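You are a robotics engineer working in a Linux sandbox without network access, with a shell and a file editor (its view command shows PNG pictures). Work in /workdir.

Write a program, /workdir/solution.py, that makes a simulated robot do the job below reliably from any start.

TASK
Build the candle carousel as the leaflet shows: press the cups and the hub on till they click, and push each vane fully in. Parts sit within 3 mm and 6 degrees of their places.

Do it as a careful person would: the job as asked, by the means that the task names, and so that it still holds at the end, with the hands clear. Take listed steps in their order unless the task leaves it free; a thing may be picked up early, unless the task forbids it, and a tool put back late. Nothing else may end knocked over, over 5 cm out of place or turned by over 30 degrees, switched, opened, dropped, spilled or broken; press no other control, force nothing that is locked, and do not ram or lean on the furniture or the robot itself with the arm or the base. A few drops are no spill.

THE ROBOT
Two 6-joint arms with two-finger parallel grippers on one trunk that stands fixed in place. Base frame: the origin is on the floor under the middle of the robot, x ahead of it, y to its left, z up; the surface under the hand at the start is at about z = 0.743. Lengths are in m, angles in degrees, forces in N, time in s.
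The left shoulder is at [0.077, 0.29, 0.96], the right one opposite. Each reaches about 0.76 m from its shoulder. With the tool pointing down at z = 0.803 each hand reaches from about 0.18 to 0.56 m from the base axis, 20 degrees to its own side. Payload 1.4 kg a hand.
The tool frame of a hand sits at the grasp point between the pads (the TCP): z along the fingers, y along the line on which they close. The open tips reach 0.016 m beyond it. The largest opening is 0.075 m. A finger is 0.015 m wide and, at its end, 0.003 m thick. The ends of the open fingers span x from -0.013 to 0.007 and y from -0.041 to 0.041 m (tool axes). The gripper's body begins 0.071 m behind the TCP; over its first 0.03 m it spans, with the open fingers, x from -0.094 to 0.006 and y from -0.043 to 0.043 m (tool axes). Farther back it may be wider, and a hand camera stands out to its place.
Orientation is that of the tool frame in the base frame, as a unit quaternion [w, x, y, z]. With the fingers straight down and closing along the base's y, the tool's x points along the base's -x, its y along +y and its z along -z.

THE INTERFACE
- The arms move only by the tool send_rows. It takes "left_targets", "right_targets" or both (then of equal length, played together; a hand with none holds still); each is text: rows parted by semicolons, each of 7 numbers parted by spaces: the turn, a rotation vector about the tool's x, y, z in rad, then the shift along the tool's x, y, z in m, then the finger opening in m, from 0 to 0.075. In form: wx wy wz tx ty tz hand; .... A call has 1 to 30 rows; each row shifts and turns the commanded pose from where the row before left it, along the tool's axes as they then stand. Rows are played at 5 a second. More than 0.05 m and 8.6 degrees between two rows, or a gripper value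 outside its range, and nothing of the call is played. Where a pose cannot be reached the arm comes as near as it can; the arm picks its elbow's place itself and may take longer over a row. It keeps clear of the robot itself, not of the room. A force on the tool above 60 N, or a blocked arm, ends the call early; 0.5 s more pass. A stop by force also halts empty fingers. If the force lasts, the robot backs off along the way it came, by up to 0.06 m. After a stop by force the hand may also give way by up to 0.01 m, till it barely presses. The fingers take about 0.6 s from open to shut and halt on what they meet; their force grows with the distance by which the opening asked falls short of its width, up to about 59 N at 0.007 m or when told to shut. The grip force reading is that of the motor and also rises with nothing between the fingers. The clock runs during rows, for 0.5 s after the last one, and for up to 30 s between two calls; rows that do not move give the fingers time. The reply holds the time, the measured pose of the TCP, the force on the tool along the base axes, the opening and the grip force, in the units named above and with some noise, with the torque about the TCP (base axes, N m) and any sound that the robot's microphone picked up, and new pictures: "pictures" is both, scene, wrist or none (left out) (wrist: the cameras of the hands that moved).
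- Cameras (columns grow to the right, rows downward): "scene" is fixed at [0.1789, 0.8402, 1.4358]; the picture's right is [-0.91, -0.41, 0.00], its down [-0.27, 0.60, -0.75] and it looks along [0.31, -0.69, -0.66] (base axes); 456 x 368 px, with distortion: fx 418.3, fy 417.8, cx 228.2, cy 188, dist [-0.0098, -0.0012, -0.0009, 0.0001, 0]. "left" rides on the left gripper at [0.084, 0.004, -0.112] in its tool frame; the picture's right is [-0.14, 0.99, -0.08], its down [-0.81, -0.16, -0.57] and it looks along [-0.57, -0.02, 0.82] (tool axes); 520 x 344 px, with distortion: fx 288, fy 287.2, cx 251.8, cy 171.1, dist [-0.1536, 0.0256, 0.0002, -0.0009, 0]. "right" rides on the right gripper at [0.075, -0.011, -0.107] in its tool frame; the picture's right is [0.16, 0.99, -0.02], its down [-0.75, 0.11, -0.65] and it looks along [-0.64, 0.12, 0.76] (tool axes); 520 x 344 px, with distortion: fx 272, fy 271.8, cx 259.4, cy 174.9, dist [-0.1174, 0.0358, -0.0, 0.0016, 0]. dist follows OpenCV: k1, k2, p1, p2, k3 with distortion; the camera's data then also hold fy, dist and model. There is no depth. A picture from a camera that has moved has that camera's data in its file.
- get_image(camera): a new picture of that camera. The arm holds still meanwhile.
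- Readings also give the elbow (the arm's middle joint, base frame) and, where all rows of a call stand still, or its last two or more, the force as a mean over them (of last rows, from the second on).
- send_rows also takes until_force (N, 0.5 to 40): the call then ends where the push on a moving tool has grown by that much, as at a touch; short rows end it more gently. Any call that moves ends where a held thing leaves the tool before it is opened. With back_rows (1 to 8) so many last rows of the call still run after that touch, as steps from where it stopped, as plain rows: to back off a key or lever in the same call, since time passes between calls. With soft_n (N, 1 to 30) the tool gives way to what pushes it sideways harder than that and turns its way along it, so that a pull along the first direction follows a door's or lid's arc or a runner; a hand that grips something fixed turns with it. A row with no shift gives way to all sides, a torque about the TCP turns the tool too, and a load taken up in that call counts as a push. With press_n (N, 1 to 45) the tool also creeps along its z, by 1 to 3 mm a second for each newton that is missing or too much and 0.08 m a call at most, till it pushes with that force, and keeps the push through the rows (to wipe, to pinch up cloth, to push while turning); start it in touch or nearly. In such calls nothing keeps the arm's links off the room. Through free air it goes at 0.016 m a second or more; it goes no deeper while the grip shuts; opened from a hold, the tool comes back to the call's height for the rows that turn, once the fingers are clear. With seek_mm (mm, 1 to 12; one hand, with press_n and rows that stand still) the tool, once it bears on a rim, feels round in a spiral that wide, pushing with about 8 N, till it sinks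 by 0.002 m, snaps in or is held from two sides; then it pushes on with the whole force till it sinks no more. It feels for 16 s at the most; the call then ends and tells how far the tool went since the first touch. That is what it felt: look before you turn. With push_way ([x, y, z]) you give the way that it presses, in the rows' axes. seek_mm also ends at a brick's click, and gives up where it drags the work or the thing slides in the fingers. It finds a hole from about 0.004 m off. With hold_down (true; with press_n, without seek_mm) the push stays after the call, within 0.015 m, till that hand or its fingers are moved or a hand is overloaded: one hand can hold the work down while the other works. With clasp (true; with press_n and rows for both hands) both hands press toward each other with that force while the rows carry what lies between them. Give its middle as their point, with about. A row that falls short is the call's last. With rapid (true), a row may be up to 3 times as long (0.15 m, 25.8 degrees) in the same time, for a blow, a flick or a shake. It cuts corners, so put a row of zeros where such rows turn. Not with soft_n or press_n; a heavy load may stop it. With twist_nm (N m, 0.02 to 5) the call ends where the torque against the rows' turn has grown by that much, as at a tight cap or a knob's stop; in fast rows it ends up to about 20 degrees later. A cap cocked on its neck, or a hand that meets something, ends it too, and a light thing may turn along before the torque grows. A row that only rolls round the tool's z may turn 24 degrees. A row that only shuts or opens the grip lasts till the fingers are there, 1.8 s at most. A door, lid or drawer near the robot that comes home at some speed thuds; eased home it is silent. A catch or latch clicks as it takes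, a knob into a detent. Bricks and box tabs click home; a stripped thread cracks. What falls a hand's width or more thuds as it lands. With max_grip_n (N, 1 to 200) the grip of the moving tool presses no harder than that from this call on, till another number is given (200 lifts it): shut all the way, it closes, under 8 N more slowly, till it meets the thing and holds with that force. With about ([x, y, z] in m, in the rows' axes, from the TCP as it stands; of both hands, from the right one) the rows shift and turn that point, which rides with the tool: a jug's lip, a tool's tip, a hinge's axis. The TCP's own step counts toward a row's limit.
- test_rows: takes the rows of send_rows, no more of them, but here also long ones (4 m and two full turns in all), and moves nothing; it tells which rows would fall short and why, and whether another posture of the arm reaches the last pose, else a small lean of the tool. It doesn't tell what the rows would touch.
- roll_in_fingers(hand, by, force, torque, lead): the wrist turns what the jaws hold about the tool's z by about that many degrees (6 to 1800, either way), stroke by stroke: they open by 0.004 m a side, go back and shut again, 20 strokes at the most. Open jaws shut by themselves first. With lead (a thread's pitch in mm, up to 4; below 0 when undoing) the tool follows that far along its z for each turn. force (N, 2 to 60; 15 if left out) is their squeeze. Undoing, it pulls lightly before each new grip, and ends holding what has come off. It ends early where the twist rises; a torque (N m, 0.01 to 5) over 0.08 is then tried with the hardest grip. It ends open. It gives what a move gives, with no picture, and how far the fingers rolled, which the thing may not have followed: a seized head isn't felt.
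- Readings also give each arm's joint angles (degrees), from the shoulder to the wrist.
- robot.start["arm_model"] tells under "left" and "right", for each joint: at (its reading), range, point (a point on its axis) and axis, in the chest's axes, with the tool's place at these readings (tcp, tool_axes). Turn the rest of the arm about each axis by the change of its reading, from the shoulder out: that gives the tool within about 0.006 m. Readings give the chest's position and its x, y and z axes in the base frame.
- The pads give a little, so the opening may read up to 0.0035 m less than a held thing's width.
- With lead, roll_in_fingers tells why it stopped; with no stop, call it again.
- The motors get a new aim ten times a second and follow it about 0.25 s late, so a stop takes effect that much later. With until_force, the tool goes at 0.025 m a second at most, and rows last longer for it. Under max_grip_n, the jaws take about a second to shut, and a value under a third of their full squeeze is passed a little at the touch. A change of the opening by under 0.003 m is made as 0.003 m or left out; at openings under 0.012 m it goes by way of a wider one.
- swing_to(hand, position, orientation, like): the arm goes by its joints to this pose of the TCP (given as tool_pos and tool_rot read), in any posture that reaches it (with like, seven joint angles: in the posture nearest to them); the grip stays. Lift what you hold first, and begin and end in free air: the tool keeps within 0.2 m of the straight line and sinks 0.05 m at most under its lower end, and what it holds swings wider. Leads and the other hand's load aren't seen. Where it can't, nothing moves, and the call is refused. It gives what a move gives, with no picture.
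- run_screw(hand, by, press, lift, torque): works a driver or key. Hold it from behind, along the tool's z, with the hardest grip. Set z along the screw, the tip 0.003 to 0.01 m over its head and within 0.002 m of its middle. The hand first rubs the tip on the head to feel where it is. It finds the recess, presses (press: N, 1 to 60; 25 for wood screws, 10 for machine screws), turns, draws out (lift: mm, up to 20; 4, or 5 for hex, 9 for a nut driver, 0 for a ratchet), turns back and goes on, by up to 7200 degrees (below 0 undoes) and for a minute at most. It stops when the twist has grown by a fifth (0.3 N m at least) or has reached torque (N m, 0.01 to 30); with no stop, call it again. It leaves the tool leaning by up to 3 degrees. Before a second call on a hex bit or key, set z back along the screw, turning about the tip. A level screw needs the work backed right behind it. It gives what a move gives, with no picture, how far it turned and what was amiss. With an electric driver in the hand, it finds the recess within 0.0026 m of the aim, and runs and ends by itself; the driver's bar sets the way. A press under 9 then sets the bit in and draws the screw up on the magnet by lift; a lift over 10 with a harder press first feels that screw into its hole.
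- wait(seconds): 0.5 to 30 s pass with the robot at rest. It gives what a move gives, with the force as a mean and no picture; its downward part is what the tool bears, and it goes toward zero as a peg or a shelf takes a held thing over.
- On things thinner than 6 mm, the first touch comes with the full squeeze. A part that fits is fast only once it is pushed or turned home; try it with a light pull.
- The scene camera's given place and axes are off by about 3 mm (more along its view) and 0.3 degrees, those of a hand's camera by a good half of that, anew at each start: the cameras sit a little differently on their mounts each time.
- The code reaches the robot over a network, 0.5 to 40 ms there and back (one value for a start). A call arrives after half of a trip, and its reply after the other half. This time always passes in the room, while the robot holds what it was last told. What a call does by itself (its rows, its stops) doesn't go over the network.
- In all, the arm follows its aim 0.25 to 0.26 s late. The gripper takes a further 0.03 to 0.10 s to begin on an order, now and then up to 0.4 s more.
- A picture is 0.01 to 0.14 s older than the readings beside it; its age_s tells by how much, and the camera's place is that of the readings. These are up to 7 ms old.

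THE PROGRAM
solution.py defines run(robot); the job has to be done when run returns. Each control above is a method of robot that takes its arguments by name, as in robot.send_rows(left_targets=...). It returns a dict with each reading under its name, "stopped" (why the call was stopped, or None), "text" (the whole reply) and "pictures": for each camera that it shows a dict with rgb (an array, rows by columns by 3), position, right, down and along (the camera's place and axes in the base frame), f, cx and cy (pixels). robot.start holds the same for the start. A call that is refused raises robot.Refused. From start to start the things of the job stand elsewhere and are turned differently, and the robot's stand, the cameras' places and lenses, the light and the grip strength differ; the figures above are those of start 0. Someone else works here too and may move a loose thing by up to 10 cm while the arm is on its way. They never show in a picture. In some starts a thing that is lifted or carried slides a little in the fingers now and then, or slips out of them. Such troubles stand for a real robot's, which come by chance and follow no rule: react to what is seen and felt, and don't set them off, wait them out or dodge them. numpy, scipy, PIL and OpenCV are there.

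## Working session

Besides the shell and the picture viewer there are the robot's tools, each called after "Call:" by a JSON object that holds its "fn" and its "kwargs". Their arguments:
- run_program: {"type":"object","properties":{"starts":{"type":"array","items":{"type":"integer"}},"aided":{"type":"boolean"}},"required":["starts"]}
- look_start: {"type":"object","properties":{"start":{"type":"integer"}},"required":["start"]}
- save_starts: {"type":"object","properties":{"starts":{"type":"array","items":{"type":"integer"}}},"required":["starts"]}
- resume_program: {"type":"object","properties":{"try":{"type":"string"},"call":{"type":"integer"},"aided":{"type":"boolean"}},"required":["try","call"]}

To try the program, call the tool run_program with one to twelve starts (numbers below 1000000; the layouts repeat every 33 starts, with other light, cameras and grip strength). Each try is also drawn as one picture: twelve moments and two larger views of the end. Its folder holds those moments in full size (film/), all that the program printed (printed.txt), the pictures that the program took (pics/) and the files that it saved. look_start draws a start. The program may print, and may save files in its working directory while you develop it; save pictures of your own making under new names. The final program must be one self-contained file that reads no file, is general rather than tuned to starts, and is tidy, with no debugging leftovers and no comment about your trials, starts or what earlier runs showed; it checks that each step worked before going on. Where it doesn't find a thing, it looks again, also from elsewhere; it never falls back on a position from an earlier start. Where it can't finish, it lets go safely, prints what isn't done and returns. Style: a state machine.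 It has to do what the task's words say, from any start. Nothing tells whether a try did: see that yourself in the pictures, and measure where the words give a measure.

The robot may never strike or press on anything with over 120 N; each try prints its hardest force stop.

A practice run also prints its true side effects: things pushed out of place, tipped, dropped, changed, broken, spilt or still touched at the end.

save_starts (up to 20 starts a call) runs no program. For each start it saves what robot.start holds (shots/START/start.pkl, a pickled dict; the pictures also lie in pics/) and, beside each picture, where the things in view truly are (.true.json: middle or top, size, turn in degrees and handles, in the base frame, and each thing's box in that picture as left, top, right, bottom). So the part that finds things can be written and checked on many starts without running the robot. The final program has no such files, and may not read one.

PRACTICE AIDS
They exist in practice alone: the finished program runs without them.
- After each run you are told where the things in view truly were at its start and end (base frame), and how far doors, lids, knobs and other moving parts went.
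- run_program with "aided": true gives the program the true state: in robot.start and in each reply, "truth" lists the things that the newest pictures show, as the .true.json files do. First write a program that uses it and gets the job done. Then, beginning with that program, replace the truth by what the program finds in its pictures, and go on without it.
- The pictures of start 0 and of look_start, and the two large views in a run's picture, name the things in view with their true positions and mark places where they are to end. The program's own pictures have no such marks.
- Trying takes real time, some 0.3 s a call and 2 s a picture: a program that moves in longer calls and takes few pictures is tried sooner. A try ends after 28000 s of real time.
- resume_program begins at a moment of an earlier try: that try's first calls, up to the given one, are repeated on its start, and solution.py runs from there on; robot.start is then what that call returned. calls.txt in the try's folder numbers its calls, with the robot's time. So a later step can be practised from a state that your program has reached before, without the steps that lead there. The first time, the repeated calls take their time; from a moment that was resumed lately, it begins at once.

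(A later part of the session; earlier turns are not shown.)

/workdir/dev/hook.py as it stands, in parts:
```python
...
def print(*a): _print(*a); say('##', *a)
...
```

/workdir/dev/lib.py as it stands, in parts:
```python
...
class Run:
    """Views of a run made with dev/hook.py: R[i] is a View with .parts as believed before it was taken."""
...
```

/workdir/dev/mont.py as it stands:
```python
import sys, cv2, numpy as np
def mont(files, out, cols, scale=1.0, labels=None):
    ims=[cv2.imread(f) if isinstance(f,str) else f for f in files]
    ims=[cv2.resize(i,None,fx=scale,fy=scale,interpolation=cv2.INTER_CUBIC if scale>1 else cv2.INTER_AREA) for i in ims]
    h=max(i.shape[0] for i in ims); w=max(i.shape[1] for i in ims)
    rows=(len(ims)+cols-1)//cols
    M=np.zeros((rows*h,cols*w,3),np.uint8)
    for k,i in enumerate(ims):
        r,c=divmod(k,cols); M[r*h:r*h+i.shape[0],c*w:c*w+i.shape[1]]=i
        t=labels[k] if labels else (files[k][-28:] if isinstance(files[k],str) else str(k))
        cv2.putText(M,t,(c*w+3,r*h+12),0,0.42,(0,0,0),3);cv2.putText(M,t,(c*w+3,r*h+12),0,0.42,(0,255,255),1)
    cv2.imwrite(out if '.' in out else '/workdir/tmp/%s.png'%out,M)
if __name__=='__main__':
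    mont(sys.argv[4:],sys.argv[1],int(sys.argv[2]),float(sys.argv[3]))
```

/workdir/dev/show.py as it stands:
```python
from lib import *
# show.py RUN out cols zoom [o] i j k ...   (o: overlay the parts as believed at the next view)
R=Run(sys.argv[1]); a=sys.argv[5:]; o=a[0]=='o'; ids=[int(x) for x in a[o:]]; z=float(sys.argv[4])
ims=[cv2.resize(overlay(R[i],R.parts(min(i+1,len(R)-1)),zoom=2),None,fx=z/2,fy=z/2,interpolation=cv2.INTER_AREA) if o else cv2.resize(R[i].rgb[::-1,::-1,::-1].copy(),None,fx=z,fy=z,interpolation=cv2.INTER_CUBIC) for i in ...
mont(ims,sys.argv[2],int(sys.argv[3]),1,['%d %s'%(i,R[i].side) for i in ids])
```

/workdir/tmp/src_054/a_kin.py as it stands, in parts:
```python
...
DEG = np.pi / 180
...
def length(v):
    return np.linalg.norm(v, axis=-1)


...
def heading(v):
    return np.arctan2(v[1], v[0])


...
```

Call:
{"fn": "run_program", "kwargs": {"starts": [111,112,113,114,115,116,117,118], "aided": true}}

```text
start 111: the program ran to its end; ended at 2791 s after 1917 calls; force stops 0; side effects: none; picture: runs/054_start111/film.png
truly, at the start (base frame, m): carousel foot middle [0.553, -0.054, 0.777], turned -96.0 degrees; carousel spindle middle [0.724, -0.25, 0.841], turned -84.0 degrees; little fir middle [0.536, 0.49, 0.771], turned 152.0 degrees; little fir middle [0.621, -0.354, 0.771], turned 106.0 degrees; little fir middle [0.486, 0.435, 0.771], turned -148.0 degrees; red candle middle [0.344, 0.047, 0.774], turned 4.0 degrees; red candle middle [0.359, -0.079, 0.774], turned -120.0 degrees; red candle middle [0.498, -0.349, 0.774], turned -167.0 degrees; red candle middle [0.395, 0.345, 0.774], turned 51.0 degrees; fan vane middle [0.536, 0.328, 0.755], turned -89.0 degrees; fan vane middle [0.608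, 0.329, 0.755], turned -89.0 degrees; fan vane middle [0.676, 0.329, 0.755], turned -89.0 degrees; fan vane middle [0.542, 0.198, 0.755], turned -89.0 degrees; fan vane middle [0.61, 0.199, 0.755], turned -89.0 degrees; fan vane middle [0.678, 0.199, 0.755], turned -89.0 degrees; candle cup middle [0.362, -0.174, 0.754], turned -84.0 degrees
truly, at the end (base frame, m): carousel foot middle [0.488, -0.092, 0.777], turned -67.0 degrees; carousel spindle middle [0.488, -0.092, 0.865], turned -146.0 degrees; little fir middle [0.469, -0.13, 0.803], turned -134.0 degrees; little fir middle [0.464, -0.057, 0.803], turned 46.0 degrees; little fir middle [0.53, -0.089, 0.803], turned 51.0 degrees; red candle middle [0.522, -0.009, 0.806], turned 11.0 degrees; red candle middle [0.57, -0.125, 0.806], turned -129.0 degrees; red candle middle [0.405, -0.058, 0.805], turned -132.0 degrees; red candle middle [0.455, -0.174, 0.805], turned 13.0 degrees; fan vane middle [0.489, -0.158, 0.964], turned -89.0 degrees; fan vane middle [0.486, -0.026, 0.964], turned 91.0 degrees; fan vane middle [0.432, -0.126, 0.964], turned -149.0 degrees; fan vane middle [0.545, -0.124, 0.964], turned -29.0 degrees; fan vane middle [0.544, -0.058, 0.964], turned 31.0 degrees; fan vane middle [0.43, -0.061, 0.964], turned 151.0 degrees; candle cup middle [0.521, -0.01, 0.772], turned -124.0 degrees
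A cup is fitted.
A cup is fitted.
The cup did not go home; trying again.
A cup is fitted.
A cup is fitted.
A candle is fitted.
A candle is fitted.
A candle is fitted.
A candle is fitted.
A spindle is fitted.
A fir is fitted.
A fir is fitted.
A fir is fitted.
A hub is fitted.
A vane is fitted.
A vane is fitted.
Setback in 'review': a vane is not where it was
A vane is fitted.
A vane is fitted.
Setback in 'review': a vane is not where it was
A vane is fitted.
Setback in 'choose': no way to fit a vane
A vane is fitted.
The carousel is built.

start 112: the program ran to its end; ended at 2353 s after 1712 calls; force stops 0; side effects: none; picture: runs/054_start112/film.png
truly, at the start (base frame, m): carousel foot middle [0.499, 0.039, 0.786], turned -111.0 degrees; carousel spindle middle [0.641, -0.181, 0.85], turned 171.0 degrees; little fir middle [0.374, -0.419, 0.78], turned -78.0 degrees; little fir middle [0.394, 0.381, 0.78], turned 0.0 degrees; little fir middle [0.72, -0.029, 0.78], turned 8.0 degrees; red candle middle [0.385, 0.422, 0.783], turned 36.0 degrees; red candle middle [0.392, -0.291, 0.783], turned 77.0 degrees; red candle middle [0.512, -0.284, 0.783], turned -166.0 degrees; red candle middle [0.364, 0.125, 0.783], turned -145.0 degrees; fan vane middle [0.555, 0.369, 0.766], turned -81.0 degrees; fan vane middle [0.618, 0.379, 0.766], turned -81.0 degrees; fan vane middle [0.68, 0.388, 0.766], turned -81.0 degrees; fan vane middle [0.576, 0.24, 0.766], turned -81.0 degrees; fan vane middle [0.638, 0.249, 0.766], turned -81.0 degrees; fan vane middle [0.7, 0.259, 0.766], turned -81.0 degrees; candle cup middle [0.407, -0.175, 0.763], turned 126.0 degrees
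truly, at the end (base frame, m): carousel foot middle [0.424, 0.004, 0.786], turned -105.0 degrees; carousel spindle middle [0.425, 0.004, 0.874], turned 28.0 degrees; little fir middle [0.447, 0.04, 0.812], turned -124.0 degrees; little fir middle [0.444, -0.033, 0.812], turned 146.0 degrees; little fir middle [0.382, 0.006, 0.812], turned 124.0 degrees; red candle middle [0.381, 0.081, 0.814], turned -55.0 degrees; red candle middle [0.468, -0.073, 0.814], turned 104.0 degrees; red candle middle [0.347, -0.039, 0.815], turned -119.0 degrees; red candle middle [0.501, 0.047, 0.815], turned -145.0 degrees; fan vane middle [0.416, -0.06, 0.972], turned -97.0 degrees; fan vane middle [0.365, -0.021, 0.972], turned -157.0 degrees; fan vane middle [0.372, 0.044, 0.972], turned 143.0 degrees; fan vane middle [0.484, 0.029, 0.972], turned 23.0 degrees; fan vane middle [0.476, -0.035, 0.972], turned -37.0 degrees; fan vane middle [0.433, 0.069, 0.972], turned 83.0 degrees; candle cup middle [0.381, 0.081, 0.781], turned 117.0 degrees
Setback in 'approach': a foot is not where it was
A cup is fitted.
A cup is fitted.
A cup is fitted.
A cup is fitted.
A candle is fitted.
A candle is fitted.
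A candle is fitted.
A candle is fitted.
A spindle is fitted.
A fir is fitted.
A fir is fitted.
Setback in 'align': stopped in row 1 (left hand): the held thing left the tool; the commanded pose is now the measured one
A hub is fitted.
The vane did not go home; trying again.
A vane is fitted.
A vane is fitted.
Setback in 'review': a vane is not where it was
A vane is fitted.
A vane is fitted.
Setback in 'grasp': the fingers closed to 0 mm, which does not suit the vane
A vane is fitted.
Setback in 'lift': stopped in row 6 (left hand): the held thing left the tool; the commanded pose is now the measured one
A vane is fitted.
The carousel is built.

start 113: the program ran to its end; ended at 2460 s after 1742 calls; force stops 0; side effects: none; picture: runs/054_start113/film.png
truly, at the start (base frame, m): carousel foot middle [0.604, -0.062, 0.786], turned -77.0 degrees; carousel spindle middle [0.691, -0.323, 0.852], turned -147.0 degrees; little fir middle [0.759, -0.059, 0.78], turned -105.0 degrees; little fir middle [0.616, -0.21, 0.78], turned -113.0 degrees; little fir middle [0.434, 0.397, 0.78], turned -129.0 degrees; red candle middle [0.398, 0.35, 0.783], turned 94.0 degrees; red candle middle [0.523, -0.27, 0.783], turned -116.0 degrees; red candle middle [0.485, 0.434, 0.783], turned -20.0 degrees; red candle middle [0.501, -0.238, 0.783], turned 39.0 degrees; fan vane middle [0.512, 0.335, 0.765], turned -87.0 degrees; fan vane middle [0.579, 0.339, 0.765], turned -87.0 degrees; fan vane middle [0.646, 0.343, 0.765], turned -87.0 degrees; fan vane middle [0.519, 0.205, 0.765], turned -87.0 degrees; fan vane middle [0.586, 0.209, 0.765], turned -87.0 degrees; fan vane middle [0.653, 0.213, 0.765], turned -87.0 degrees; candle cup middle [0.394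, -0.168, 0.763], turned 135.0 degrees
truly, at the end (base frame, m): carousel foot middle [0.439, -0.082, 0.786], turned -81.0 degrees; carousel spindle middle [0.439, -0.082, 0.876], turned 62.0 degrees; little fir middle [0.402, -0.105, 0.813], turned 121.0 degrees; little fir middle [0.437, -0.038, 0.813], turned 175.0 degrees; little fir middle [0.477, -0.102, 0.813], turned 6.0 degrees; red candle middle [0.385, -0.155, 0.815], turned 27.0 degrees; red candle middle [0.366, -0.028, 0.815], turned -79.0 degrees; red candle middle [0.492, -0.009, 0.815], turned -72.0 degrees; red candle middle [0.512, -0.136, 0.815], turned 77.0 degrees; fan vane middle [0.439, -0.149, 0.977], turned -89.0 degrees; fan vane middle [0.381, -0.116, 0.977], turned -149.0 degrees; fan vane middle [0.38, -0.05, 0.977], turned 151.0 degrees; fan vane middle [0.497, -0.115, 0.977], turned -29.0 degrees; fan vane middle [0.496, -0.048, 0.977], turned 31.0 degrees; fan vane middle [0.438, -0.015, 0.977], turned 91.0 degrees; candle cup middle [0.385, -0.156, 0.781], turned 147.0 degrees
A cup is fitted.
A cup is fitted.
A cup is fitted.
A cup is fitted.
A candle is fitted.
A candle is fitted.
A candle is fitted.
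A candle is fitted.
The spindle did not go home; trying again.
A spindle is fitted.
A fir is fitted.
A fir is fitted.
Setback in 'carry': no place for the fir
Setback in 'carry': no place for the fir
Setback in 'carry': no place for the fir
Setback in 'carry': no place for the fir
A fir is fitted.
A hub is fitted.
A vane is fitted.
A vane is fitted.
Setback in 'review': a vane is not where it was
A vane is fitted.
A vane is fitted.
A vane is fitted.
A vane is fitted.
The carousel is built.

start 114: the program ran to its end; ended at 4474 s after 2877 calls; force stops 0; side effects: fan vane on the floor; fan vane on the floor; picture: runs/054_start114/film.png
truly, at the start (base frame, m): carousel foot middle [0.496, -0.032, 0.784], turned -96.0 degrees; carousel spindle middle [0.662, -0.305, 0.852], turned -133.0 degrees; little fir middle [0.515, -0.246, 0.777], turned 162.0 degrees; little fir middle [0.39, 0.227, 0.777], turned -177.0 degrees; little fir middle [0.734, 0.314, 0.777], turned 92.0 degrees; red candle middle [0.672, -0.022, 0.781], turned 115.0 degrees; red candle middle [0.308, 0.289, 0.781], turned -119.0 degrees; red candle middle [0.317, -0.271, 0.781], turned 62.0 degrees; red candle middle [0.372, -0.462, 0.781], turned 26.0 degrees; fan vane middle [0.464, 0.307, 0.761], turned -88.0 degrees; fan vane middle [0.527, 0.309, 0.761], turned -88.0 degrees; fan vane middle [0.59, 0.311, 0.761], turned -88.0 degrees; fan vane middle [0.467, 0.171, 0.761], turned -88.0 degrees; fan vane middle [0.531, 0.173, 0.761], turned -88.0 degrees; fan vane middle [0.594, 0.174, 0.761], turned -88.0 degrees; candle cup middle [0.318, -0.003, 0.76], turned 19.0 degrees
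truly, at the end (base frame, m): carousel foot middle [0.402, -0.119, 0.784], turned -62.0 degrees; carousel spindle middle [0.402, -0.119, 0.878], turned 130.0 degrees; little fir middle [0.436, -0.09, 0.812], turned 16.0 degrees; little fir middle [0.41, -0.163, 0.812], turned -105.0 degrees; red candle middle [0.43, -0.029, 0.814], turned 113.0 degrees; red candle middle [0.312, -0.091, 0.814], turned -149.0 degrees; red candle middle [0.492, -0.147, 0.814], turned 44.0 degrees; red candle middle [0.375, -0.209, 0.814], turned 69.0 degrees; fan vane middle [0.347, -0.269, 0.747], turned 128.0 degrees; fan vane middle [0.404, -0.193, 0.982], turned -89.0 degrees; fan vane middle [0.4, -0.043, 0.982], turned 91.0 degrees; fan vane middle [0.269, -0.343, 0.007], turned 152.0 degrees; candle cup middle [0.312, -0.091, 0.778], turned -2.0 degrees; candle cup middle [0.43, -0.028, 0.778], turned -64.0 degrees; candle cup middle [0.374, -0.209, 0.778], turned -19.0 degrees; candle cup middle [0.492, -0.147, 0.778], turned -60.0 degrees
Setback in 'carry': a foot is not where it was
A cup is fitted.
A cup is fitted.
A cup is fitted.
A cup is fitted.
A candle is fitted.
A candle is fitted.
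A candle is fitted.
A candle is fitted.
A spindle is fitted.
A fir is fitted.
A fir is fitted.
A fir is fitted.
A hub is fitted.
A vane is fitted.
A vane is fitted.
A vane is fitted.
Setback in 'audit': a vane is not where it was
A vane is fitted.
A vane is fitted.
Setback in 'audit': a vane is not where it was
A vane is fitted.
A vane is fitted.
A vane is fitted.
Setback in 'audit': a vane is not where it was
Setback in 'audit': a vane is not where it was
A vane is fitted.
Setback in 'grasp': the fingers closed to 0 mm, which does not suit the vane
Setback in 'choose': no way to fit a vane
A vane is fitted.
Setback in 'audit': a vane is not where it was
Setback in 'audit': a vane is not where it was
A vane is fitted.
Setback in 'audit': a vane is not where it was
Setback in 'approach': a vane is not where it was
Setback in 'review': a vane is not where it was
Setback in 'review': a vane is not where it was
Setback in 'choose': no way to fit a vane
Setback in 'choose': no way to fit a vane
Setback in 'choose': no way to fit a vane
Setback in 'choose': no way to fit a vane
Setback in 'choose': no way to fit a vane
Setback in 'approach': a vane is not where it was
Not done: 3 x vane not fitted.

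start 115: the program ran to its end; ended at 2338 s after 1703 calls; force stops 0; side effects: none; picture: runs/054_start115/film.png
truly, at the start (base frame, m): carousel foot middle [0.512, 0.044, 0.783], turned -74.0 degrees; carousel spindle middle [0.502, -0.157, 0.852], turned 101.0 degrees; little fir middle [0.5, -0.322, 0.777], turned -44.0 degrees; little fir middle [0.346, 0.253, 0.777], turned -111.0 degrees; little fir middle [0.305, 0.492, 0.777], turned 63.0 degrees; red candle middle [0.309, 0.031, 0.78], turned 38.0 degrees; red candle middle [0.278, 0.283, 0.78], turned 135.0 degrees; red candle middle [0.387, -0.07, 0.78], turned -98.0 degrees; red candle middle [0.34, -0.271, 0.78], turned -139.0 degrees; fan vane middle [0.444, 0.427, 0.761], turned -88.0 degrees; fan vane middle [0.508, 0.429, 0.761], turned -88.0 degrees; fan vane middle [0.572, 0.431, 0.761], turned -88.0 degrees; fan vane middle [0.448, 0.3, 0.761], turned -88.0 degrees; fan vane middle [0.512, 0.302, 0.761], turned -88.0 degrees; fan vane middle [0.576, 0.304, 0.761], turned -88.0 degrees; candle cup middle [0.355, -0.029, 0.759], turned 123.0 degrees
truly, at the end (base frame, m): carousel foot middle [0.433, -0.036, 0.783], turned -57.0 degrees; carousel spindle middle [0.432, -0.036, 0.877], turned 24.0 degrees; little fir middle [0.387, -0.031, 0.811], turned -67.0 degrees; little fir middle [0.459, 0.0, 0.811], turned 116.0 degrees; little fir middle [0.451, -0.078, 0.811], turned 147.0 degrees; red candle middle [0.452, 0.057, 0.813], turned 51.0 degrees; red candle middle [0.413, -0.129, 0.813], turned 89.0 degrees; red candle middle [0.34, -0.017, 0.813], turned -80.0 degrees; red candle middle [0.525, -0.055, 0.813], turned -106.0 degrees; fan vane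 middle [0.375, -0.076, 0.982], turned -146.0 degrees; fan vane middle [0.37, -0.006, 0.982], turned 154.0 degrees; fan vane middle [0.438, -0.106, 0.982], turned -86.0 degrees; fan vane middle [0.495, -0.066, 0.982], turned -26.0 degrees; fan vane middle [0.49, 0.003, 0.982], turned 34.0 degrees; fan vane middle [0.427, 0.033, 0.982], turned 94.0 degrees; candle cup middle [0.34, -0.017, 0.778], turned 139.0 degrees
A cup is fitted.
A cup is fitted.
A cup is fitted.
A cup is fitted.
A candle is fitted.
A candle is fitted.
A candle is fitted.
A candle is fitted.
A spindle is fitted.
A fir is fitted.
A fir is fitted.
A fir is fitted.
A hub is fitted.
Setback in 'lift': stopped in row 4 (left hand): the held thing left the tool; the commanded pose is now the measured one
A vane is fitted.
A vane is fitted.
A vane is fitted.
A vane is fitted.
A vane is fitted.
A vane is fitted.
The carousel is built.

start 116: the program ran to its end; ended at 2282 s after 1596 calls; force stops 0; side effects: none; picture: runs/054_start116/film.png
truly, at the start (base frame, m): carousel foot middle [0.477, 0.002, 0.779], turned -92.0 degrees; carousel spindle middle [0.645, -0.402, 0.842], turned -85.0 degrees; little fir middle [0.296, 0.054, 0.773], turned 40.0 degrees; little fir middle [0.307, 0.355, 0.773], turned 33.0 degrees; little fir middle [0.396, -0.395, 0.773], turned 23.0 degrees; red candle middle [0.681, -0.017, 0.776], turned -124.0 degrees; red candle middle [0.582, -0.217, 0.776], turned 105.0 degrees; red candle middle [0.562, -0.165, 0.776], turned 61.0 degrees; red candle middle [0.449, 0.34, 0.776], turned 42.0 degrees; fan vane middle [0.518, 0.33, 0.76], turned -92.0 degrees; fan vane middle [0.579, 0.327, 0.76], turned -92.0 degrees; fan vane middle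 [0.64, 0.325, 0.76], turned -92.0 degrees; fan vane middle [0.513, 0.206, 0.76], turned -92.0 degrees; fan vane middle [0.574, 0.203, 0.76], turned -92.0 degrees; fan vane middle [0.635, 0.201, 0.76], turned -92.0 degrees; candle cup middle [0.422, -0.193, 0.757], turned -130.0 degrees
truly, at the end (base frame, m): carousel foot middle [0.415, -0.048, 0.779], turned -69.0 degrees; carousel spindle middle [0.415, -0.048, 0.865], turned 123.0 degrees; little fir middle [0.417, -0.089, 0.805], turned -168.0 degrees; little fir middle [0.378, -0.029, 0.805], turned -132.0 degrees; little fir middle [0.449, -0.026, 0.805], turned -109.0 degrees; red candle middle [0.336, -0.013, 0.807], turned -103.0 degrees; red candle middle [0.493, -0.083, 0.807], turned 111.0 degrees; red candle middle [0.45, 0.031, 0.807], turned 82.0 degrees; red candle middle [0.379, -0.127, 0.807], turned -14.0 degrees; fan vane middle [0.401, -0.11, 0.961], turned -103.0 degrees; fan vane middle [0.354, -0.067, 0.961], turned -163.0 degrees; fan vane middle [0.368, -0.005, 0.961], turned 137.0 degrees; fan vane middle [0.476, -0.029, 0.961], turned 17.0 degrees; fan vane middle [0.429, 0.014, 0.961], turned 77.0 degrees; fan vane middle [0.461, -0.091, 0.961], turned -43.0 degrees; candle cup middle [0.379, -0.127, 0.774], turned -126.0 degrees
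A cup is fitted.
A cup is fitted.
A cup is fitted.
A cup is fitted.
A candle is fitted.
A candle is fitted.
A candle is fitted.
A candle is fitted.
A spindle is fitted.
A fir is fitted.
A fir is fitted.
A fir is fitted.
A hub is fitted.
A vane is fitted.
Setback in 'approach': a vane is not where it was
A vane is fitted.
A vane is fitted.
A vane is fitted.
The vane did not go home; trying again.
A vane is fitted.
Setback in 'lift': stopped in row 4 (left hand): the held thing left the tool; the commanded pose is now the measured one
A vane is fitted.
The carousel is built.

start 117: the program ran to its end; ended at 2185 s after 1624 calls; force stops 0; side effects: none; picture: runs/054_start117/film.png
truly, at the start (base frame, m): carousel foot middle [0.481, 0.013, 0.786], turned -92.0 degrees; carousel spindle middle [0.594, -0.219, 0.856], turned 16.0 degrees; little fir middle [0.703, 0.346, 0.78], turned 11.0 degrees; little fir middle [0.506, 0.535, 0.78], turned 153.0 degrees; little fir middle [0.449, 0.525, 0.78], turned 88.0 degrees; red candle middle [0.642, -0.12, 0.783], turned -82.0 degrees; red candle middle [0.41, -0.335, 0.783], turned 120.0 degrees; red candle middle [0.575, -0.107, 0.783], turned -149.0 degrees; red candle middle [0.304, -0.081, 0.783], turned -155.0 degrees; fan vane middle [0.468, 0.382, 0.762], turned -92.0 degrees; fan vane middle [0.536, 0.379, 0.762], turned -92.0 degrees; fan vane middle [0.603, 0.376, 0.762], turned -92.0 degrees; fan vane middle [0.463, 0.252, 0.762], turned -92.0 degrees; fan vane middle [0.53, 0.249, 0.762], turned -92.0 degrees; fan vane middle [0.597, 0.246, 0.762], turned -92.0 degrees; candle cup middle [0.34, 0.15, 0.761], turned 63.0 degrees
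truly, at the end (base frame, m): carousel foot middle [0.446, -0.038, 0.786], turned -63.0 degrees; carousel spindle middle [0.446, -0.039, 0.882], turned -27.0 degrees; little fir middle [0.425, -0.08, 0.815], turned 113.0 degrees; little fir middle [0.42, 0.0, 0.815], turned 36.0 degrees; little fir middle [0.492, -0.036, 0.815], turned -92.0 degrees; red candle middle [0.475, 0.053, 0.818], turned -54.0 degrees; red candle middle [0.354, -0.009, 0.818], turned 160.0 degrees; red candle middle [0.538, -0.068, 0.817], turned -153.0 degrees; red candle middle [0.417, -0.13, 0.817], turned -145.0 degrees; fan vane middle [0.375, -0.026, 0.989], turned 170.0 degrees; fan vane middle [0.421, 0.028, 0.99], turned 110.0 degrees; fan vane middle [0.4, -0.093, 0.989], turned -130.0 degrees; fan vane middle [0.47, -0.105, 0.99], turned -70.0 degrees; fan vane middle [0.516, -0.051, 0.99], turned -10.0 degrees; fan vane middle [0.491, 0.016, 0.989], turned 50.0 degrees; candle cup middle [0.416, -0.131, 0.781], turned 48.0 degrees
A cup is fitted.
A cup is fitted.
A cup is fitted.
A cup is fitted.
A candle is fitted.
A candle is fitted.
A candle is fitted.
A candle is fitted.
A spindle is fitted.
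A fir is fitted.
A fir is fitted.
A fir is fitted.
The hub did not go home; trying again.
A hub is fitted.
A vane is fitted.
A vane is fitted.
A vane is fitted.
The vane did not go home; trying again.
A vane is fitted.
The vane did not go home; trying again.
A vane is fitted.
A vane is fitted.
The carousel is built.

start 118: the program ran to its end; ended at 2714 s after 1883 calls; force stops 0; side effects: none; picture: runs/054_start118/film.png
truly, at the start (base frame, m): carousel foot middle [0.429, -0.055, 0.778], turned -83.0 degrees; carousel spindle middle [0.583, -0.283, 0.841], turned -73.0 degrees; little fir middle [0.338, 0.229, 0.773], turned -162.0 degrees; little fir middle [0.434, -0.242, 0.773], turned 56.0 degrees; little fir middle [0.263, 0.351, 0.773], turned -114.0 degrees; red candle middle [0.391, 0.454, 0.776], turned -154.0 degrees; red candle middle [0.293, 0.08, 0.776], turned -99.0 degrees; red candle middle [0.284, -0.108, 0.776], turned -162.0 degrees; red candle middle [0.27, -0.392, 0.776], turned -95.0 degrees; fan vane middle [0.438, 0.298, 0.758], turned -88.0 degrees; fan vane middle [0.5, 0.3, 0.758], turned -88.0 degrees; fan vane middle [0.562, 0.303, 0.758], turned -88.0 degrees; fan vane middle [0.443, 0.176, 0.758], turned -88.0 degrees; fan vane middle [0.504, 0.178, 0.758], turned -88.0 degrees; fan vane middle [0.566, 0.181, 0.758], turned -88.0 degrees; candle cup middle [0.366, -0.277, 0.756], turned 135.0 degrees
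truly, at the end (base frame, m): carousel foot middle [0.408, -0.102, 0.778], turned -61.0 degrees; carousel spindle middle [0.408, -0.102, 0.864], turned -111.0 degrees; little fir middle [0.303, 0.086, 0.754], turned 6.0 degrees; little fir middle [0.37, -0.088, 0.804], turned -24.0 degrees; little fir middle [0.415, -0.143, 0.804], turned -121.0 degrees; red candle middle [0.385, -0.185, 0.806], turned -145.0 degrees; red candle middle [0.325, -0.079, 0.806], turned -163.0 degrees; red candle middle [0.49, -0.125, 0.806], turned -6.0 degrees; fan vane middle [0.399, -0.165, 0.959], turned -98.0 degrees; fan vane middle [0.458, -0.141, 0.959], turned -38.0 degrees; fan vane middle [0.472, -0.077, 0.958], turned 22.0 degrees; fan vane middle [0.343, -0.128, 0.958], turned -159.0 degrees; fan vane middle [0.358, -0.063, 0.959], turned 142.0 degrees; fan vane middle [0.417, -0.039, 0.959], turned 82.0 degrees; candle cup middle [0.325, -0.079, 0.774], turned -166.0 degrees; candle cup middle [0.491, -0.125, 0.774], turned 85.0 degrees
A cup is fitted.
A cup is fitted.
A cup is fitted.
A cup is fitted.
A candle is fitted.
A candle is fitted.
A candle is fitted.
A candle is fitted.
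A spindle is fitted.
A fir is fitted.
A fir is fitted.
A fir is fitted.
A hub is fitted.
A vane is fitted.
A vane is fitted.
A vane is fitted.
A vane is fitted.
A vane is fitted.
A vane is fitted.
Setback in 'sign_off': a fir is not where it was
The fir did not go home; trying again.
The fir did not go home; trying again.
The fir did not go home; trying again.
The fir did not go home; trying again.
Setback in 'carry': no place for the fir
Setback in 'carry': no place for the fir
Setback in 'carry': no place for the fir
Setback in 'carry': no place for the fir
Setback in 'carry': no place for the fir
Setback in 'carry': no place for the fir
Setback in 'carry': no place for the fir
Setback in 'carry': no place for the fir
Setback in 'carry': no place for the fir
Setback in 'carry': no place for the fir
Setback in 'carry': no place for the fir
Setback in 'carry': no place for the fir
Not done: 1 x fir not fitted.
```

```bash
cd /workdir; for s in 111 112 113 115 116 117 118; do echo == $s; grep "true vanes\|PRODS\|  audit" runs/054_start$s/dev.txt | tail -5 | cut -c1-150; done; echo; grep -n "true vanes\|PRODS\|  audit\|##\|^choose" runs/054_start114/dev.txt | awk '/hub is fitted/{p=1} p' | head -60 | cut -c1-160
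```

```text
== 111
      true vanes t2614  -146:1.9 -86:1.1 -26:2.0 34:3.9 94:2.0 154:1.3
  audit t2641 c1859 [2.6 2.7 3.6 4.9 2.9 2.1][ -85.4   94.6  -25.4   34.6 -145.4  154.6]
choose t2641 c1859 PRODS l95+r-85 l155+r-25 l35+r-145
      true vanes t2714  -149:0.8 -89:1.5 -29:1.6 31:2.1 91:2.3 151:1.4
  audit t2741 c1901 [2.6 2.5 2.6 2.8 2.2 2.4][ -88.1   91.9  -28.1   31.9 -148.1  151.9]
== 112
      true vanes t2178  -156:1.7 -96:1.6 -37:6.9 23:1.3 84:1.3 143:1.1
  audit t2204 c1655 [2.8 8.4 4.  3.4 2.9 2.2][ -95.9  -35.9   24.1   84.1 -155.9  144.1]
choose t2204 c1655 PRODS l84+r-96 l144+r-36 l24+r-156
      true vanes t2275  -157:0.7 -98:0.7 -37:0.7 23:0.6 83:1.6 143:2.1
  audit t2301 c1696 [2.4 3.1 2.9 2.9 2.2 3.2][ -96.6  -36.6   23.4   83.4 -156.6  143.4]
== 113
      true vanes t2275  -146:4.5 -87:1.0 -27:1.0 34:3.7 93:0.7 154:0.7
  audit t2303 c1678 [2.1 6.8 2.9 2.2 6.  2.4][ -86.1   34.   -26.1  153.9 -146.    93.9]
choose t2303 c1678 PRODS l94+r-86 l154+r-26 l34+r-146
      true vanes t2379  -150:0.3 -89:0.5 -29:0.9 31:0.8 90:1.0 151:0.4
  audit t2408 c1726 [2.3 3.3 2.8 2.4 2.4 2.2][ -88.5   31.5  -28.5  151.5 -148.5   91.5]
== 115
      true vanes t2162  -143:2.9 -82:0.4 -22:0.7 38:7.3 97:1.3 158:1.4
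  audit t2190 c1648 [4.1 2.4 2.1 1.9 2.4 8.9][-142.5  -22.5  157.5   97.5  -82.5   37.5]
choose t2190 c1648 PRODS l158+r-22 l38+r-142 l98+r-82
      true vanes t2257  -145:1.3 -86:1.3 -26:0.4 34:0.8 95:0.7 154:0.8
  audit t2283 c1687 [2.4 2.6 2.4 2.2 2.4 3.5][-145.3  -25.3  154.7   94.7  -85.3   34.7]
== 116
      true vanes t2105  -162:1.7 -102:1.0 -42:2.2 18:7.3 78:1.9 138:0.5
  audit t2134 c1539 [2.7 7.9 3.2 2.6 3.4 1.9][-101.3   18.7 -161.3  -41.3   78.7  138.7]
choose t2134 c1539 PRODS l139+r-41 l19+r-161 l79+r-101
      true vanes t2206  -163:1.3 -103:1.0 -43:0.6 17:1.7 77:1.4 137:1.3
  audit t2231 c1581 [2.9 3.2 2.6 2.4 2.6 2.7][-102.3   17.7 -162.3  -42.3   77.7  137.7]
== 117
      true vanes t2005  -128:1.5 -68:0.8 -8:0.6 53:7.2 112:1.4 172:1.4
  audit t2035 c1564 [2.  2.2 2.5 9.4 2.  2.4][ 172.7  112.7 -127.3   52.7  -67.3   -7.3]
choose t2035 c1564 PRODS l173+r-7 l53+r-127 l113+r-67
      true vanes t2104  -130:0.8 -70:0.7 -10:1.4 50:0.8 110:0.7 170:1.4
  audit t2132 c1606 [2.2 2.2 2.8 3.3 2.1 2.3][ 170.5  110.5 -129.5   50.5  -69.5   -9.5]
== 118
      true vanes t1936  -142:3.7 -83:0.5 -22:1.4 37:5.3 97:1.2 157:2.1
  audit t1966 c1481 [4.9 2.2 2.2 3.1 2.5 7.2][-141.9  -81.9  -21.9  158.1   98.1   38.1]
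choose t1966 c1481 PRODS l98+r-82 l158+r-22 l38+r-142
      true vanes t2035  -146:1.1 -86:1.4 -26:0.7 34:1.3 94:1.6 154:1.6
  audit t2064 c1523 [2.4 2.1 2.1 2.  2.4 2.6][-145.7  -85.7  -25.7  154.3   94.3   34.3]

551:## A hub is fitted.
553:choose t1156 c907 JOB carry left vane [530.4 225.3 759.5] -> [ 384.6 -122.2  984. ] pitch 0 cost 0.9
586:## A vane is fitted.
589:      true vanes t1218  -163:1.6
591:  audit t1243 c980 [1.9][-162.2]
592:choose t1243 c980 JOB slide right hub [ 400.9 -118.1  969.6] -> [ 400.9 -118.1  969.6] turn 15 pitch 29 cost 0.0
603:choose t1267 c997 JOB carry left vane [466.8 223.7 759.4] -> [ 386.  -111.2  985.5] pitch 8 cost 1.2
636:## A vane is fitted.
639:      true vanes t1327  -147:4.3 153:4.2
641:  audit t1351 c1067 [5.3 5.4][ 153.3 -146.7]
642:choose t1351 c1067 JOB rake left vane [592.7 227.  760.7] -> [474.7 226.2 760.7] pitch 30 cost 0.5
652:choose t1397 c1088 JOB slide right hub [ 401.6 -118.9  969.7] -> [ 401.6 -118.9  969.7] turn 45 pitch 29 cost 0.0
664:choose t1427 c1106 JOB carry left vane [481.6 221.6 760.1] -> [ 388.5 -108.1  985.5] pitch 16 cost 0.8
697:## A vane is fitted.
700:      true vanes t1485  -104:7.7 136:4.9
702:## Setback in 'audit': a vane is not where it was
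705:choose t1567 c1201 PRODS r-104
708:      true vanes t1582  136:7.7
710:  audit t1613 c1221 [2.4 8.1][-103.4  136.6]
711:choose t1613 c1221 JOB carry left vane [ 344.6 -342.2  747.4] -> [ 385.4 -123.1  984. ] pitch 32 cost 0.4
747:## A vane is fitted.
750:      true vanes t1684  -163:6.6 -103:5.1 138:11.3
752:  audit t1709 c1300 [ 7.  12.2  7.8][-101.9  138.1 -161.9]
753:choose t1709 c1300 PRODS l138
756:      true vanes t1726  -164:9.2 -104:5.6 136:4.2
758:  audit t1754 c1320 [ 7.3  5.6 11.2][-103.4  136.6 -163.4]
759:choose t1754 c1320 PRODS r-163
762:      true vanes t1765  -165:3.9 -105:5.8 136:7.0
764:  audit t1797 c1340 [7.8 8.2 4.9][-104.  136. -164.]
765:choose t1797 c1340 JOB slide right hub [ 401.8 -118.6  968.9] -> [ 401.8 -118.6  968.9] turn 60 pitch 29 cost 0.0
777:choose t1828 c1358 JOB carry left vane [526.3 361.7 759.9] -> [ 389.4 -107.3  985.7] pitch 24 cost 0.6
810:## A vane is fitted.
813:      true vanes t1890  -44:8.4 136:1.3
815:## Setback in 'audit': a vane is not where it was
821:choose t2000 c1477 PRODS r-44
824:      true vanes t2014  -44:1.3 136:1.3
826:  audit t2042 c1496 [2.3 2.6][135.6 -44.4]
827:choose t2042 c1496 JOB carry right vane [ 406.4 -379.5  748.2] -> [ 397.6 -134.9  984.5] pitch 8 cost -0.7
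861:## A vane is fitted.
864:      true vanes t2107  -106:5.1 -46:3.5 134:4.9
866:  audit t2133 c1566 [5.9 5.1 6. ][ 134.3  -45.7 -105.7]
867:choose t2133 c1566 JOB carry left vane [463.4 360.  759.1] -> [ 385.3 -122.4  984.1] pitch 8 cost 0.6
900:## A vane is fitted.
903:      true vanes t2198  -167:4.2 -107:10.3 -47:6.0 133:5.9
905:  audit t2227 c1641 [ 7.7  8.1  5.8 12. ][ 133.7  -46.3 -166.3 -106.3]
906:choose t2227 c1641 PRODS r-106
909:      true vanes t2239  -167:7.5 -107:3.8 -47:5.8 133:6.2
911:  audit t2267 c1661 [8.  7.9 9.2 5.1][ 133.3  -46.7 -166.7 -106.7]
912:choose t2267 c1661 PRODS r-167
915:      true vanes t2281  -167:4.3 -107:7.5 -47:5.7 133:7.0
917:  audit t2314 c1682 [ 8.   7.6  7.2 10. ][ 133.7  -46.3 -166.2 -106.3]
918:choose t2314 c1682 PRODS r-106
921:      true vanes t2327  -167:8.5 -107:4.9 -47:7.2 133:6.2
923:  audit t2353 c1701 [ 8.3  8.4 10.8  5.3][ 133.3  -46.7 -166.7 -106.7]
924:choose t2353 c1701 JOB rake left vane [589.8 363.4 760. ] -> [491.6 363.2 760. ] pitch 25 cost 0.4
933:choose t2399 c1720 JOB slide right hub [ 401.9 -119.4  969.6] -> [ 401.9 -119.4  969.6] turn 60 pitch 29 cost 0.0
945:choose t2432 c1739 JOB carry left vane [497.6 361.1 759.9] -> [ 389.9 -106.8  985.9] pitch 24 cost 0.8
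979:## A vane is fitted.
982:      true vanes t2492  -170:8.6 11:8.8 131:3.7
984:## Setback in 'audit': a vane is not where it was
```

```bash
cd /workdir && sed -n 765,816p runs/054_start114/dev.txt | cut -c1-175; cd dev; cat > tv.py <<'E'
from lib import *
# tv.py RUN a b : true radial places of the fitted vanes at each view
R=Run(sys.argv[1]); k=R.S['scale']; c=None
for i in range(int(sys.argv[2])-30,int(sys.argv[3])):
    T=R.meta[i]['truth']; T=T.get('things') if isinstance(T,dict) else T
    for t in T or []:
        if 'foot' in t['name']: c=np.array(t['centre'])*1000
    if i<int(sys.argv[2]) or not T: continue
    h=[np.array(t['centre'])*1000 for t in T if 'hub' in t['name']]
    V=[np.array(t['centre'])*1000-(h[0] if h else c) for t in T if 'vane' in t['name'] and t['centre'][2]>0.9]
    print(i,R.meta[i]['side'][0],'hub %s'%(h[0]-c)[:2] if h else '',*['%.0f:%.1f'%(heading(v)/DEG,length(v[:2])-65.6*k) for v in sorted(V,key=heading)])
E
python3 tv.py 054_start114 $(sed -n 766,770p ../runs/054_start114/dev.txt | grep -o "\[[0-9]*" | head -1 | tr -d '[' | awk '{print $1-2, $1+30}')
```

```text
choose t1797 c1340 JOB slide right hub [ 401.8 -118.6  968.9] -> [ 401.8 -118.6  968.9] turn 60 pitch 29 cost 0.0
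      fit confirm [] hub 0.00 [0. 0. 0.] [ 0.  0. -0.]
      fit confirm [312] hub 0.79 [-1.  -0.2  1.7] [ 0.   0.  -0.2]
      fit confirm [312, 313] hub 0.80 [-0.2 -0.   0.5] [ 0.   0.  -0.1]
  approach t1809 c1348 miss [ 0.4 -0.1  0. ]
  grasp t1813 c1349 width 22.3 of 23.0
   !! 1819.0 {'heard': 'thud, thud, thud, thud'}
  slide t1820 c1351 
  release t1823 c1353 
      turn hub 0.0
      fit confirm [314, 315] hub 0.88 [0. 0. 0.] [-0. -0.  0.]
  review t1828 c1358 
choose t1828 c1358 JOB carry left vane [526.3 361.7 759.9] -> [ 389.4 -107.3  985.7] pitch 24 cost 0.6
      fit confirm [316] vane 0.77 [-1.3  0.8 -0.6] [0.  0.  0.6]
      fit confirm [316, 317] vane 0.83 [-1.1  0.3  0.1] [ 0.   0.  -0.1]
      fit confirm [316, 317, 318] vane 0.84 [-0.2  0.1  0.3] [ 0.  0. -0.]
  approach t1849 c1371 miss [ 0.1 -1.  -0.5]
  grasp t1852 c1373 width 45.1 of 45.5
  lift t1856 c1375 
      fit check_hold [319] vane 0.79 [ 0.2  1.9 -0. ] [ 0.3  0.2 -0.5]
      fit check_hold [319] vane 0.79 [ 0.2  2.4 -0.1] [ 0.4  0.2 -0.5]
      fit check_hold [319] vane 0.79 [ 0.1  2.7 17.5] [ 0.4  0.2 -0.4]
      fit check_hold [319] vane 0.21 [ 0.5 -2.4 12.4] [-4.4 -0.7 -0.4]
  carry t1861 c1378 hold [-3.7  0.4 -3.1] [-0.2 -0.3  0.5]
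      fit check_hold [320, 321] vane 0.61 [-1.   1.   0.9] [0.1 0.2 0. ]
      fit check_hold [320, 321] vane 0.61 [-1.1  1.1  1. ] [0.1 0.2 0. ]
      fit check_hold [320, 321] vane 0.38 [ 3.1 -4.1  3.1] [ 3.9  0.6 -4.7]
      fit check_hold [320, 321] vane 0.21 [ 5.1  8.2 10.8] [-2.2 -0.2  1.5]
      turn hub 0.2
      fit sight [320, 321] hub 0.93 [ 0.2 -0.3 -0. ] [0.  0.  0.1]
  sight t1866 c1383 rel [53.   0.1  1.8] [ 0.  -0.6  0. ]
      fit measure [322, 323] hub 0.91 [ 0.2 -0.3 -0.2] [ 0. -0.  0.] vane 0.58 [-0.4  0.2  1. ] [ 0.1 -0.3 -0.4]
    seen rel [34.3  0.3  1.6] [-0.3 -0.  -0.4]
      fit measure [324, 325] hub 0.88 [ 0.  -0.1  0. ] [-0.  -0.  -0.2] vane 0.57 [-0.4  0.3  0.3] [-0.1 -0.1 -0.6]
    seen rel [27.3  0.3  0.2] [-0.1 -0.2 -0.7]
  align t1876 c1399 rel [25.   0.  -0.4] [-0.  -0.3  0.1]
      fit measure [326, 327] hub 0.89 [0.6 0.9 0. ] [ 0.   0.  -0.1] vane 0.57 [-0.   0.  -0.5] [0.1 0.5 0.2]
    seen rel [13.7  0.1 -0.3] [ 0.3 -0.3  0.6]
  insert t1879 c1404 rel [13.7  0.1 -0.3] [ 0.3 -0.3  0.6]
      fit measure [328, 329] hub 0.88 [ 2.4 -2.1  0.6] [ 0.  -0.  -0.4] vane 0.59 [-0.   0.   0.2] [-0.1 -0.2  0.1]
    seen rel [ 2.3 -0.1 -0.6] [0.1 0.2 0.7]
  slide_in t1884 c1410 rel [ 4.4  0.5 -1.7] [-0.  -0.3  0.4]
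  release t1888 c1412 
      fit measure [330, 331] hub 0.89 [-3.   1.2 -0.2] [-0.   0.   0.3] vane 0.57 [-0.9  0.1  0.8] [-1.5 -1.6 -0.9]
    seen rel [ 2.1  0.4 -0.4] [-0.1  0.8 -1.9]
## A vane is fitted.
  inspect t1890 c1416 
   scene
      true vanes t1890  -44:8.4 136:1.3
      turn hub -0.1
## Setback in 'audit': a vane is not where it was
  recover t1919 c1434 
-2 l  -148:4.1 -88:5.4 92:7.4
-1 l  -148:4.1 -88:5.4 92:7.4
0 l 
1 l 
2 l 
3 l 
4 l 
5 l 
6 l 
7 l 
8 l 
9 l 
10 l 
11 l 
12 l 
13 l 
14 r 
15 r 
16 r 
17 r 
18 r 
19 r 
20 r 
21 r 
22 r 
23 r 
24 r 
25 r 
26 r 
27 r 
28 r 
29 r 
```

```bash
cd /workdir && grep -n "thud" runs/054_start114/dev.txt | head -20; for n in $(grep -n "thud" runs/054_start114/dev.txt | cut -d: -f1); do sed -n "$((n+1)),$((n+3))p" runs/054_start114/dev.txt | grep -v "fit \|!!" | head -1 | cut -c1-60; done; cd dev; python3 tv.py 054_start114 308 334; python3 show.py 054_start114 a 3 0.9 310 311 312 313 314 315
```

```text
658:   !! 1418.8 {'heard': 'thud, thud'}
771:   !! 1819.0 {'heard': 'thud, thud, thud, thud'}
939:   !! 2423.1 {'heard': 'thud, thud, thud, thud'}
993:   !! 2605.5 {'heard': 'thud, thud, thud'}
1063:   !! 2883.4 {'heard': 'thud, thud'}
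1171:   !! 3335.7 {'heard': 'thud, thud'}
  slide t1419 c1099 
  slide t1820 c1351 
  slide t2424 c1732 
  slide t2609 c1850 
  slide t2884 c2016 
  slide t3336 c2272 
308 l  -165:3.9 -105:5.8 136:7.0
309 l  -165:3.9 -105:5.8 136:7.0
310 r  -165:3.9 -105:5.8 136:7.0
311 r  -165:3.9 -105:5.8 136:7.0
312 r  -165:3.9 -105:5.8 136:7.0
313 r  -165:3.9 -105:5.8 136:7.0
314 r  -44:7.7
315 r  -44:7.7
316 l hub [0. 0.] -44:7.7
317 l hub [0. 0.] -44:7.7
318 l hub [0. 0.] -44:7.7
319 l hub [0. 0.] -44:7.7
320 l  -44:7.7 136:53.0
321 r  -44:7.7 136:53.0
322 l  -44:7.7 135:33.9
323 r  -44:7.7 135:33.9
324 l  -44:7.7 136:26.1
325 r  -44:7.7 136:26.1
326 l  -44:7.7 136:12.7
327 r  -44:7.7 136:12.7
328 l  -44:10.5 136:-1.5
329 r  -44:10.5 136:-1.5
330 l  -44:8.4 136:1.3
331 r  -44:8.4 136:1.3
332 l  -44:8.4 136:1.3
333 l  -44:8.4 136:1.3
```

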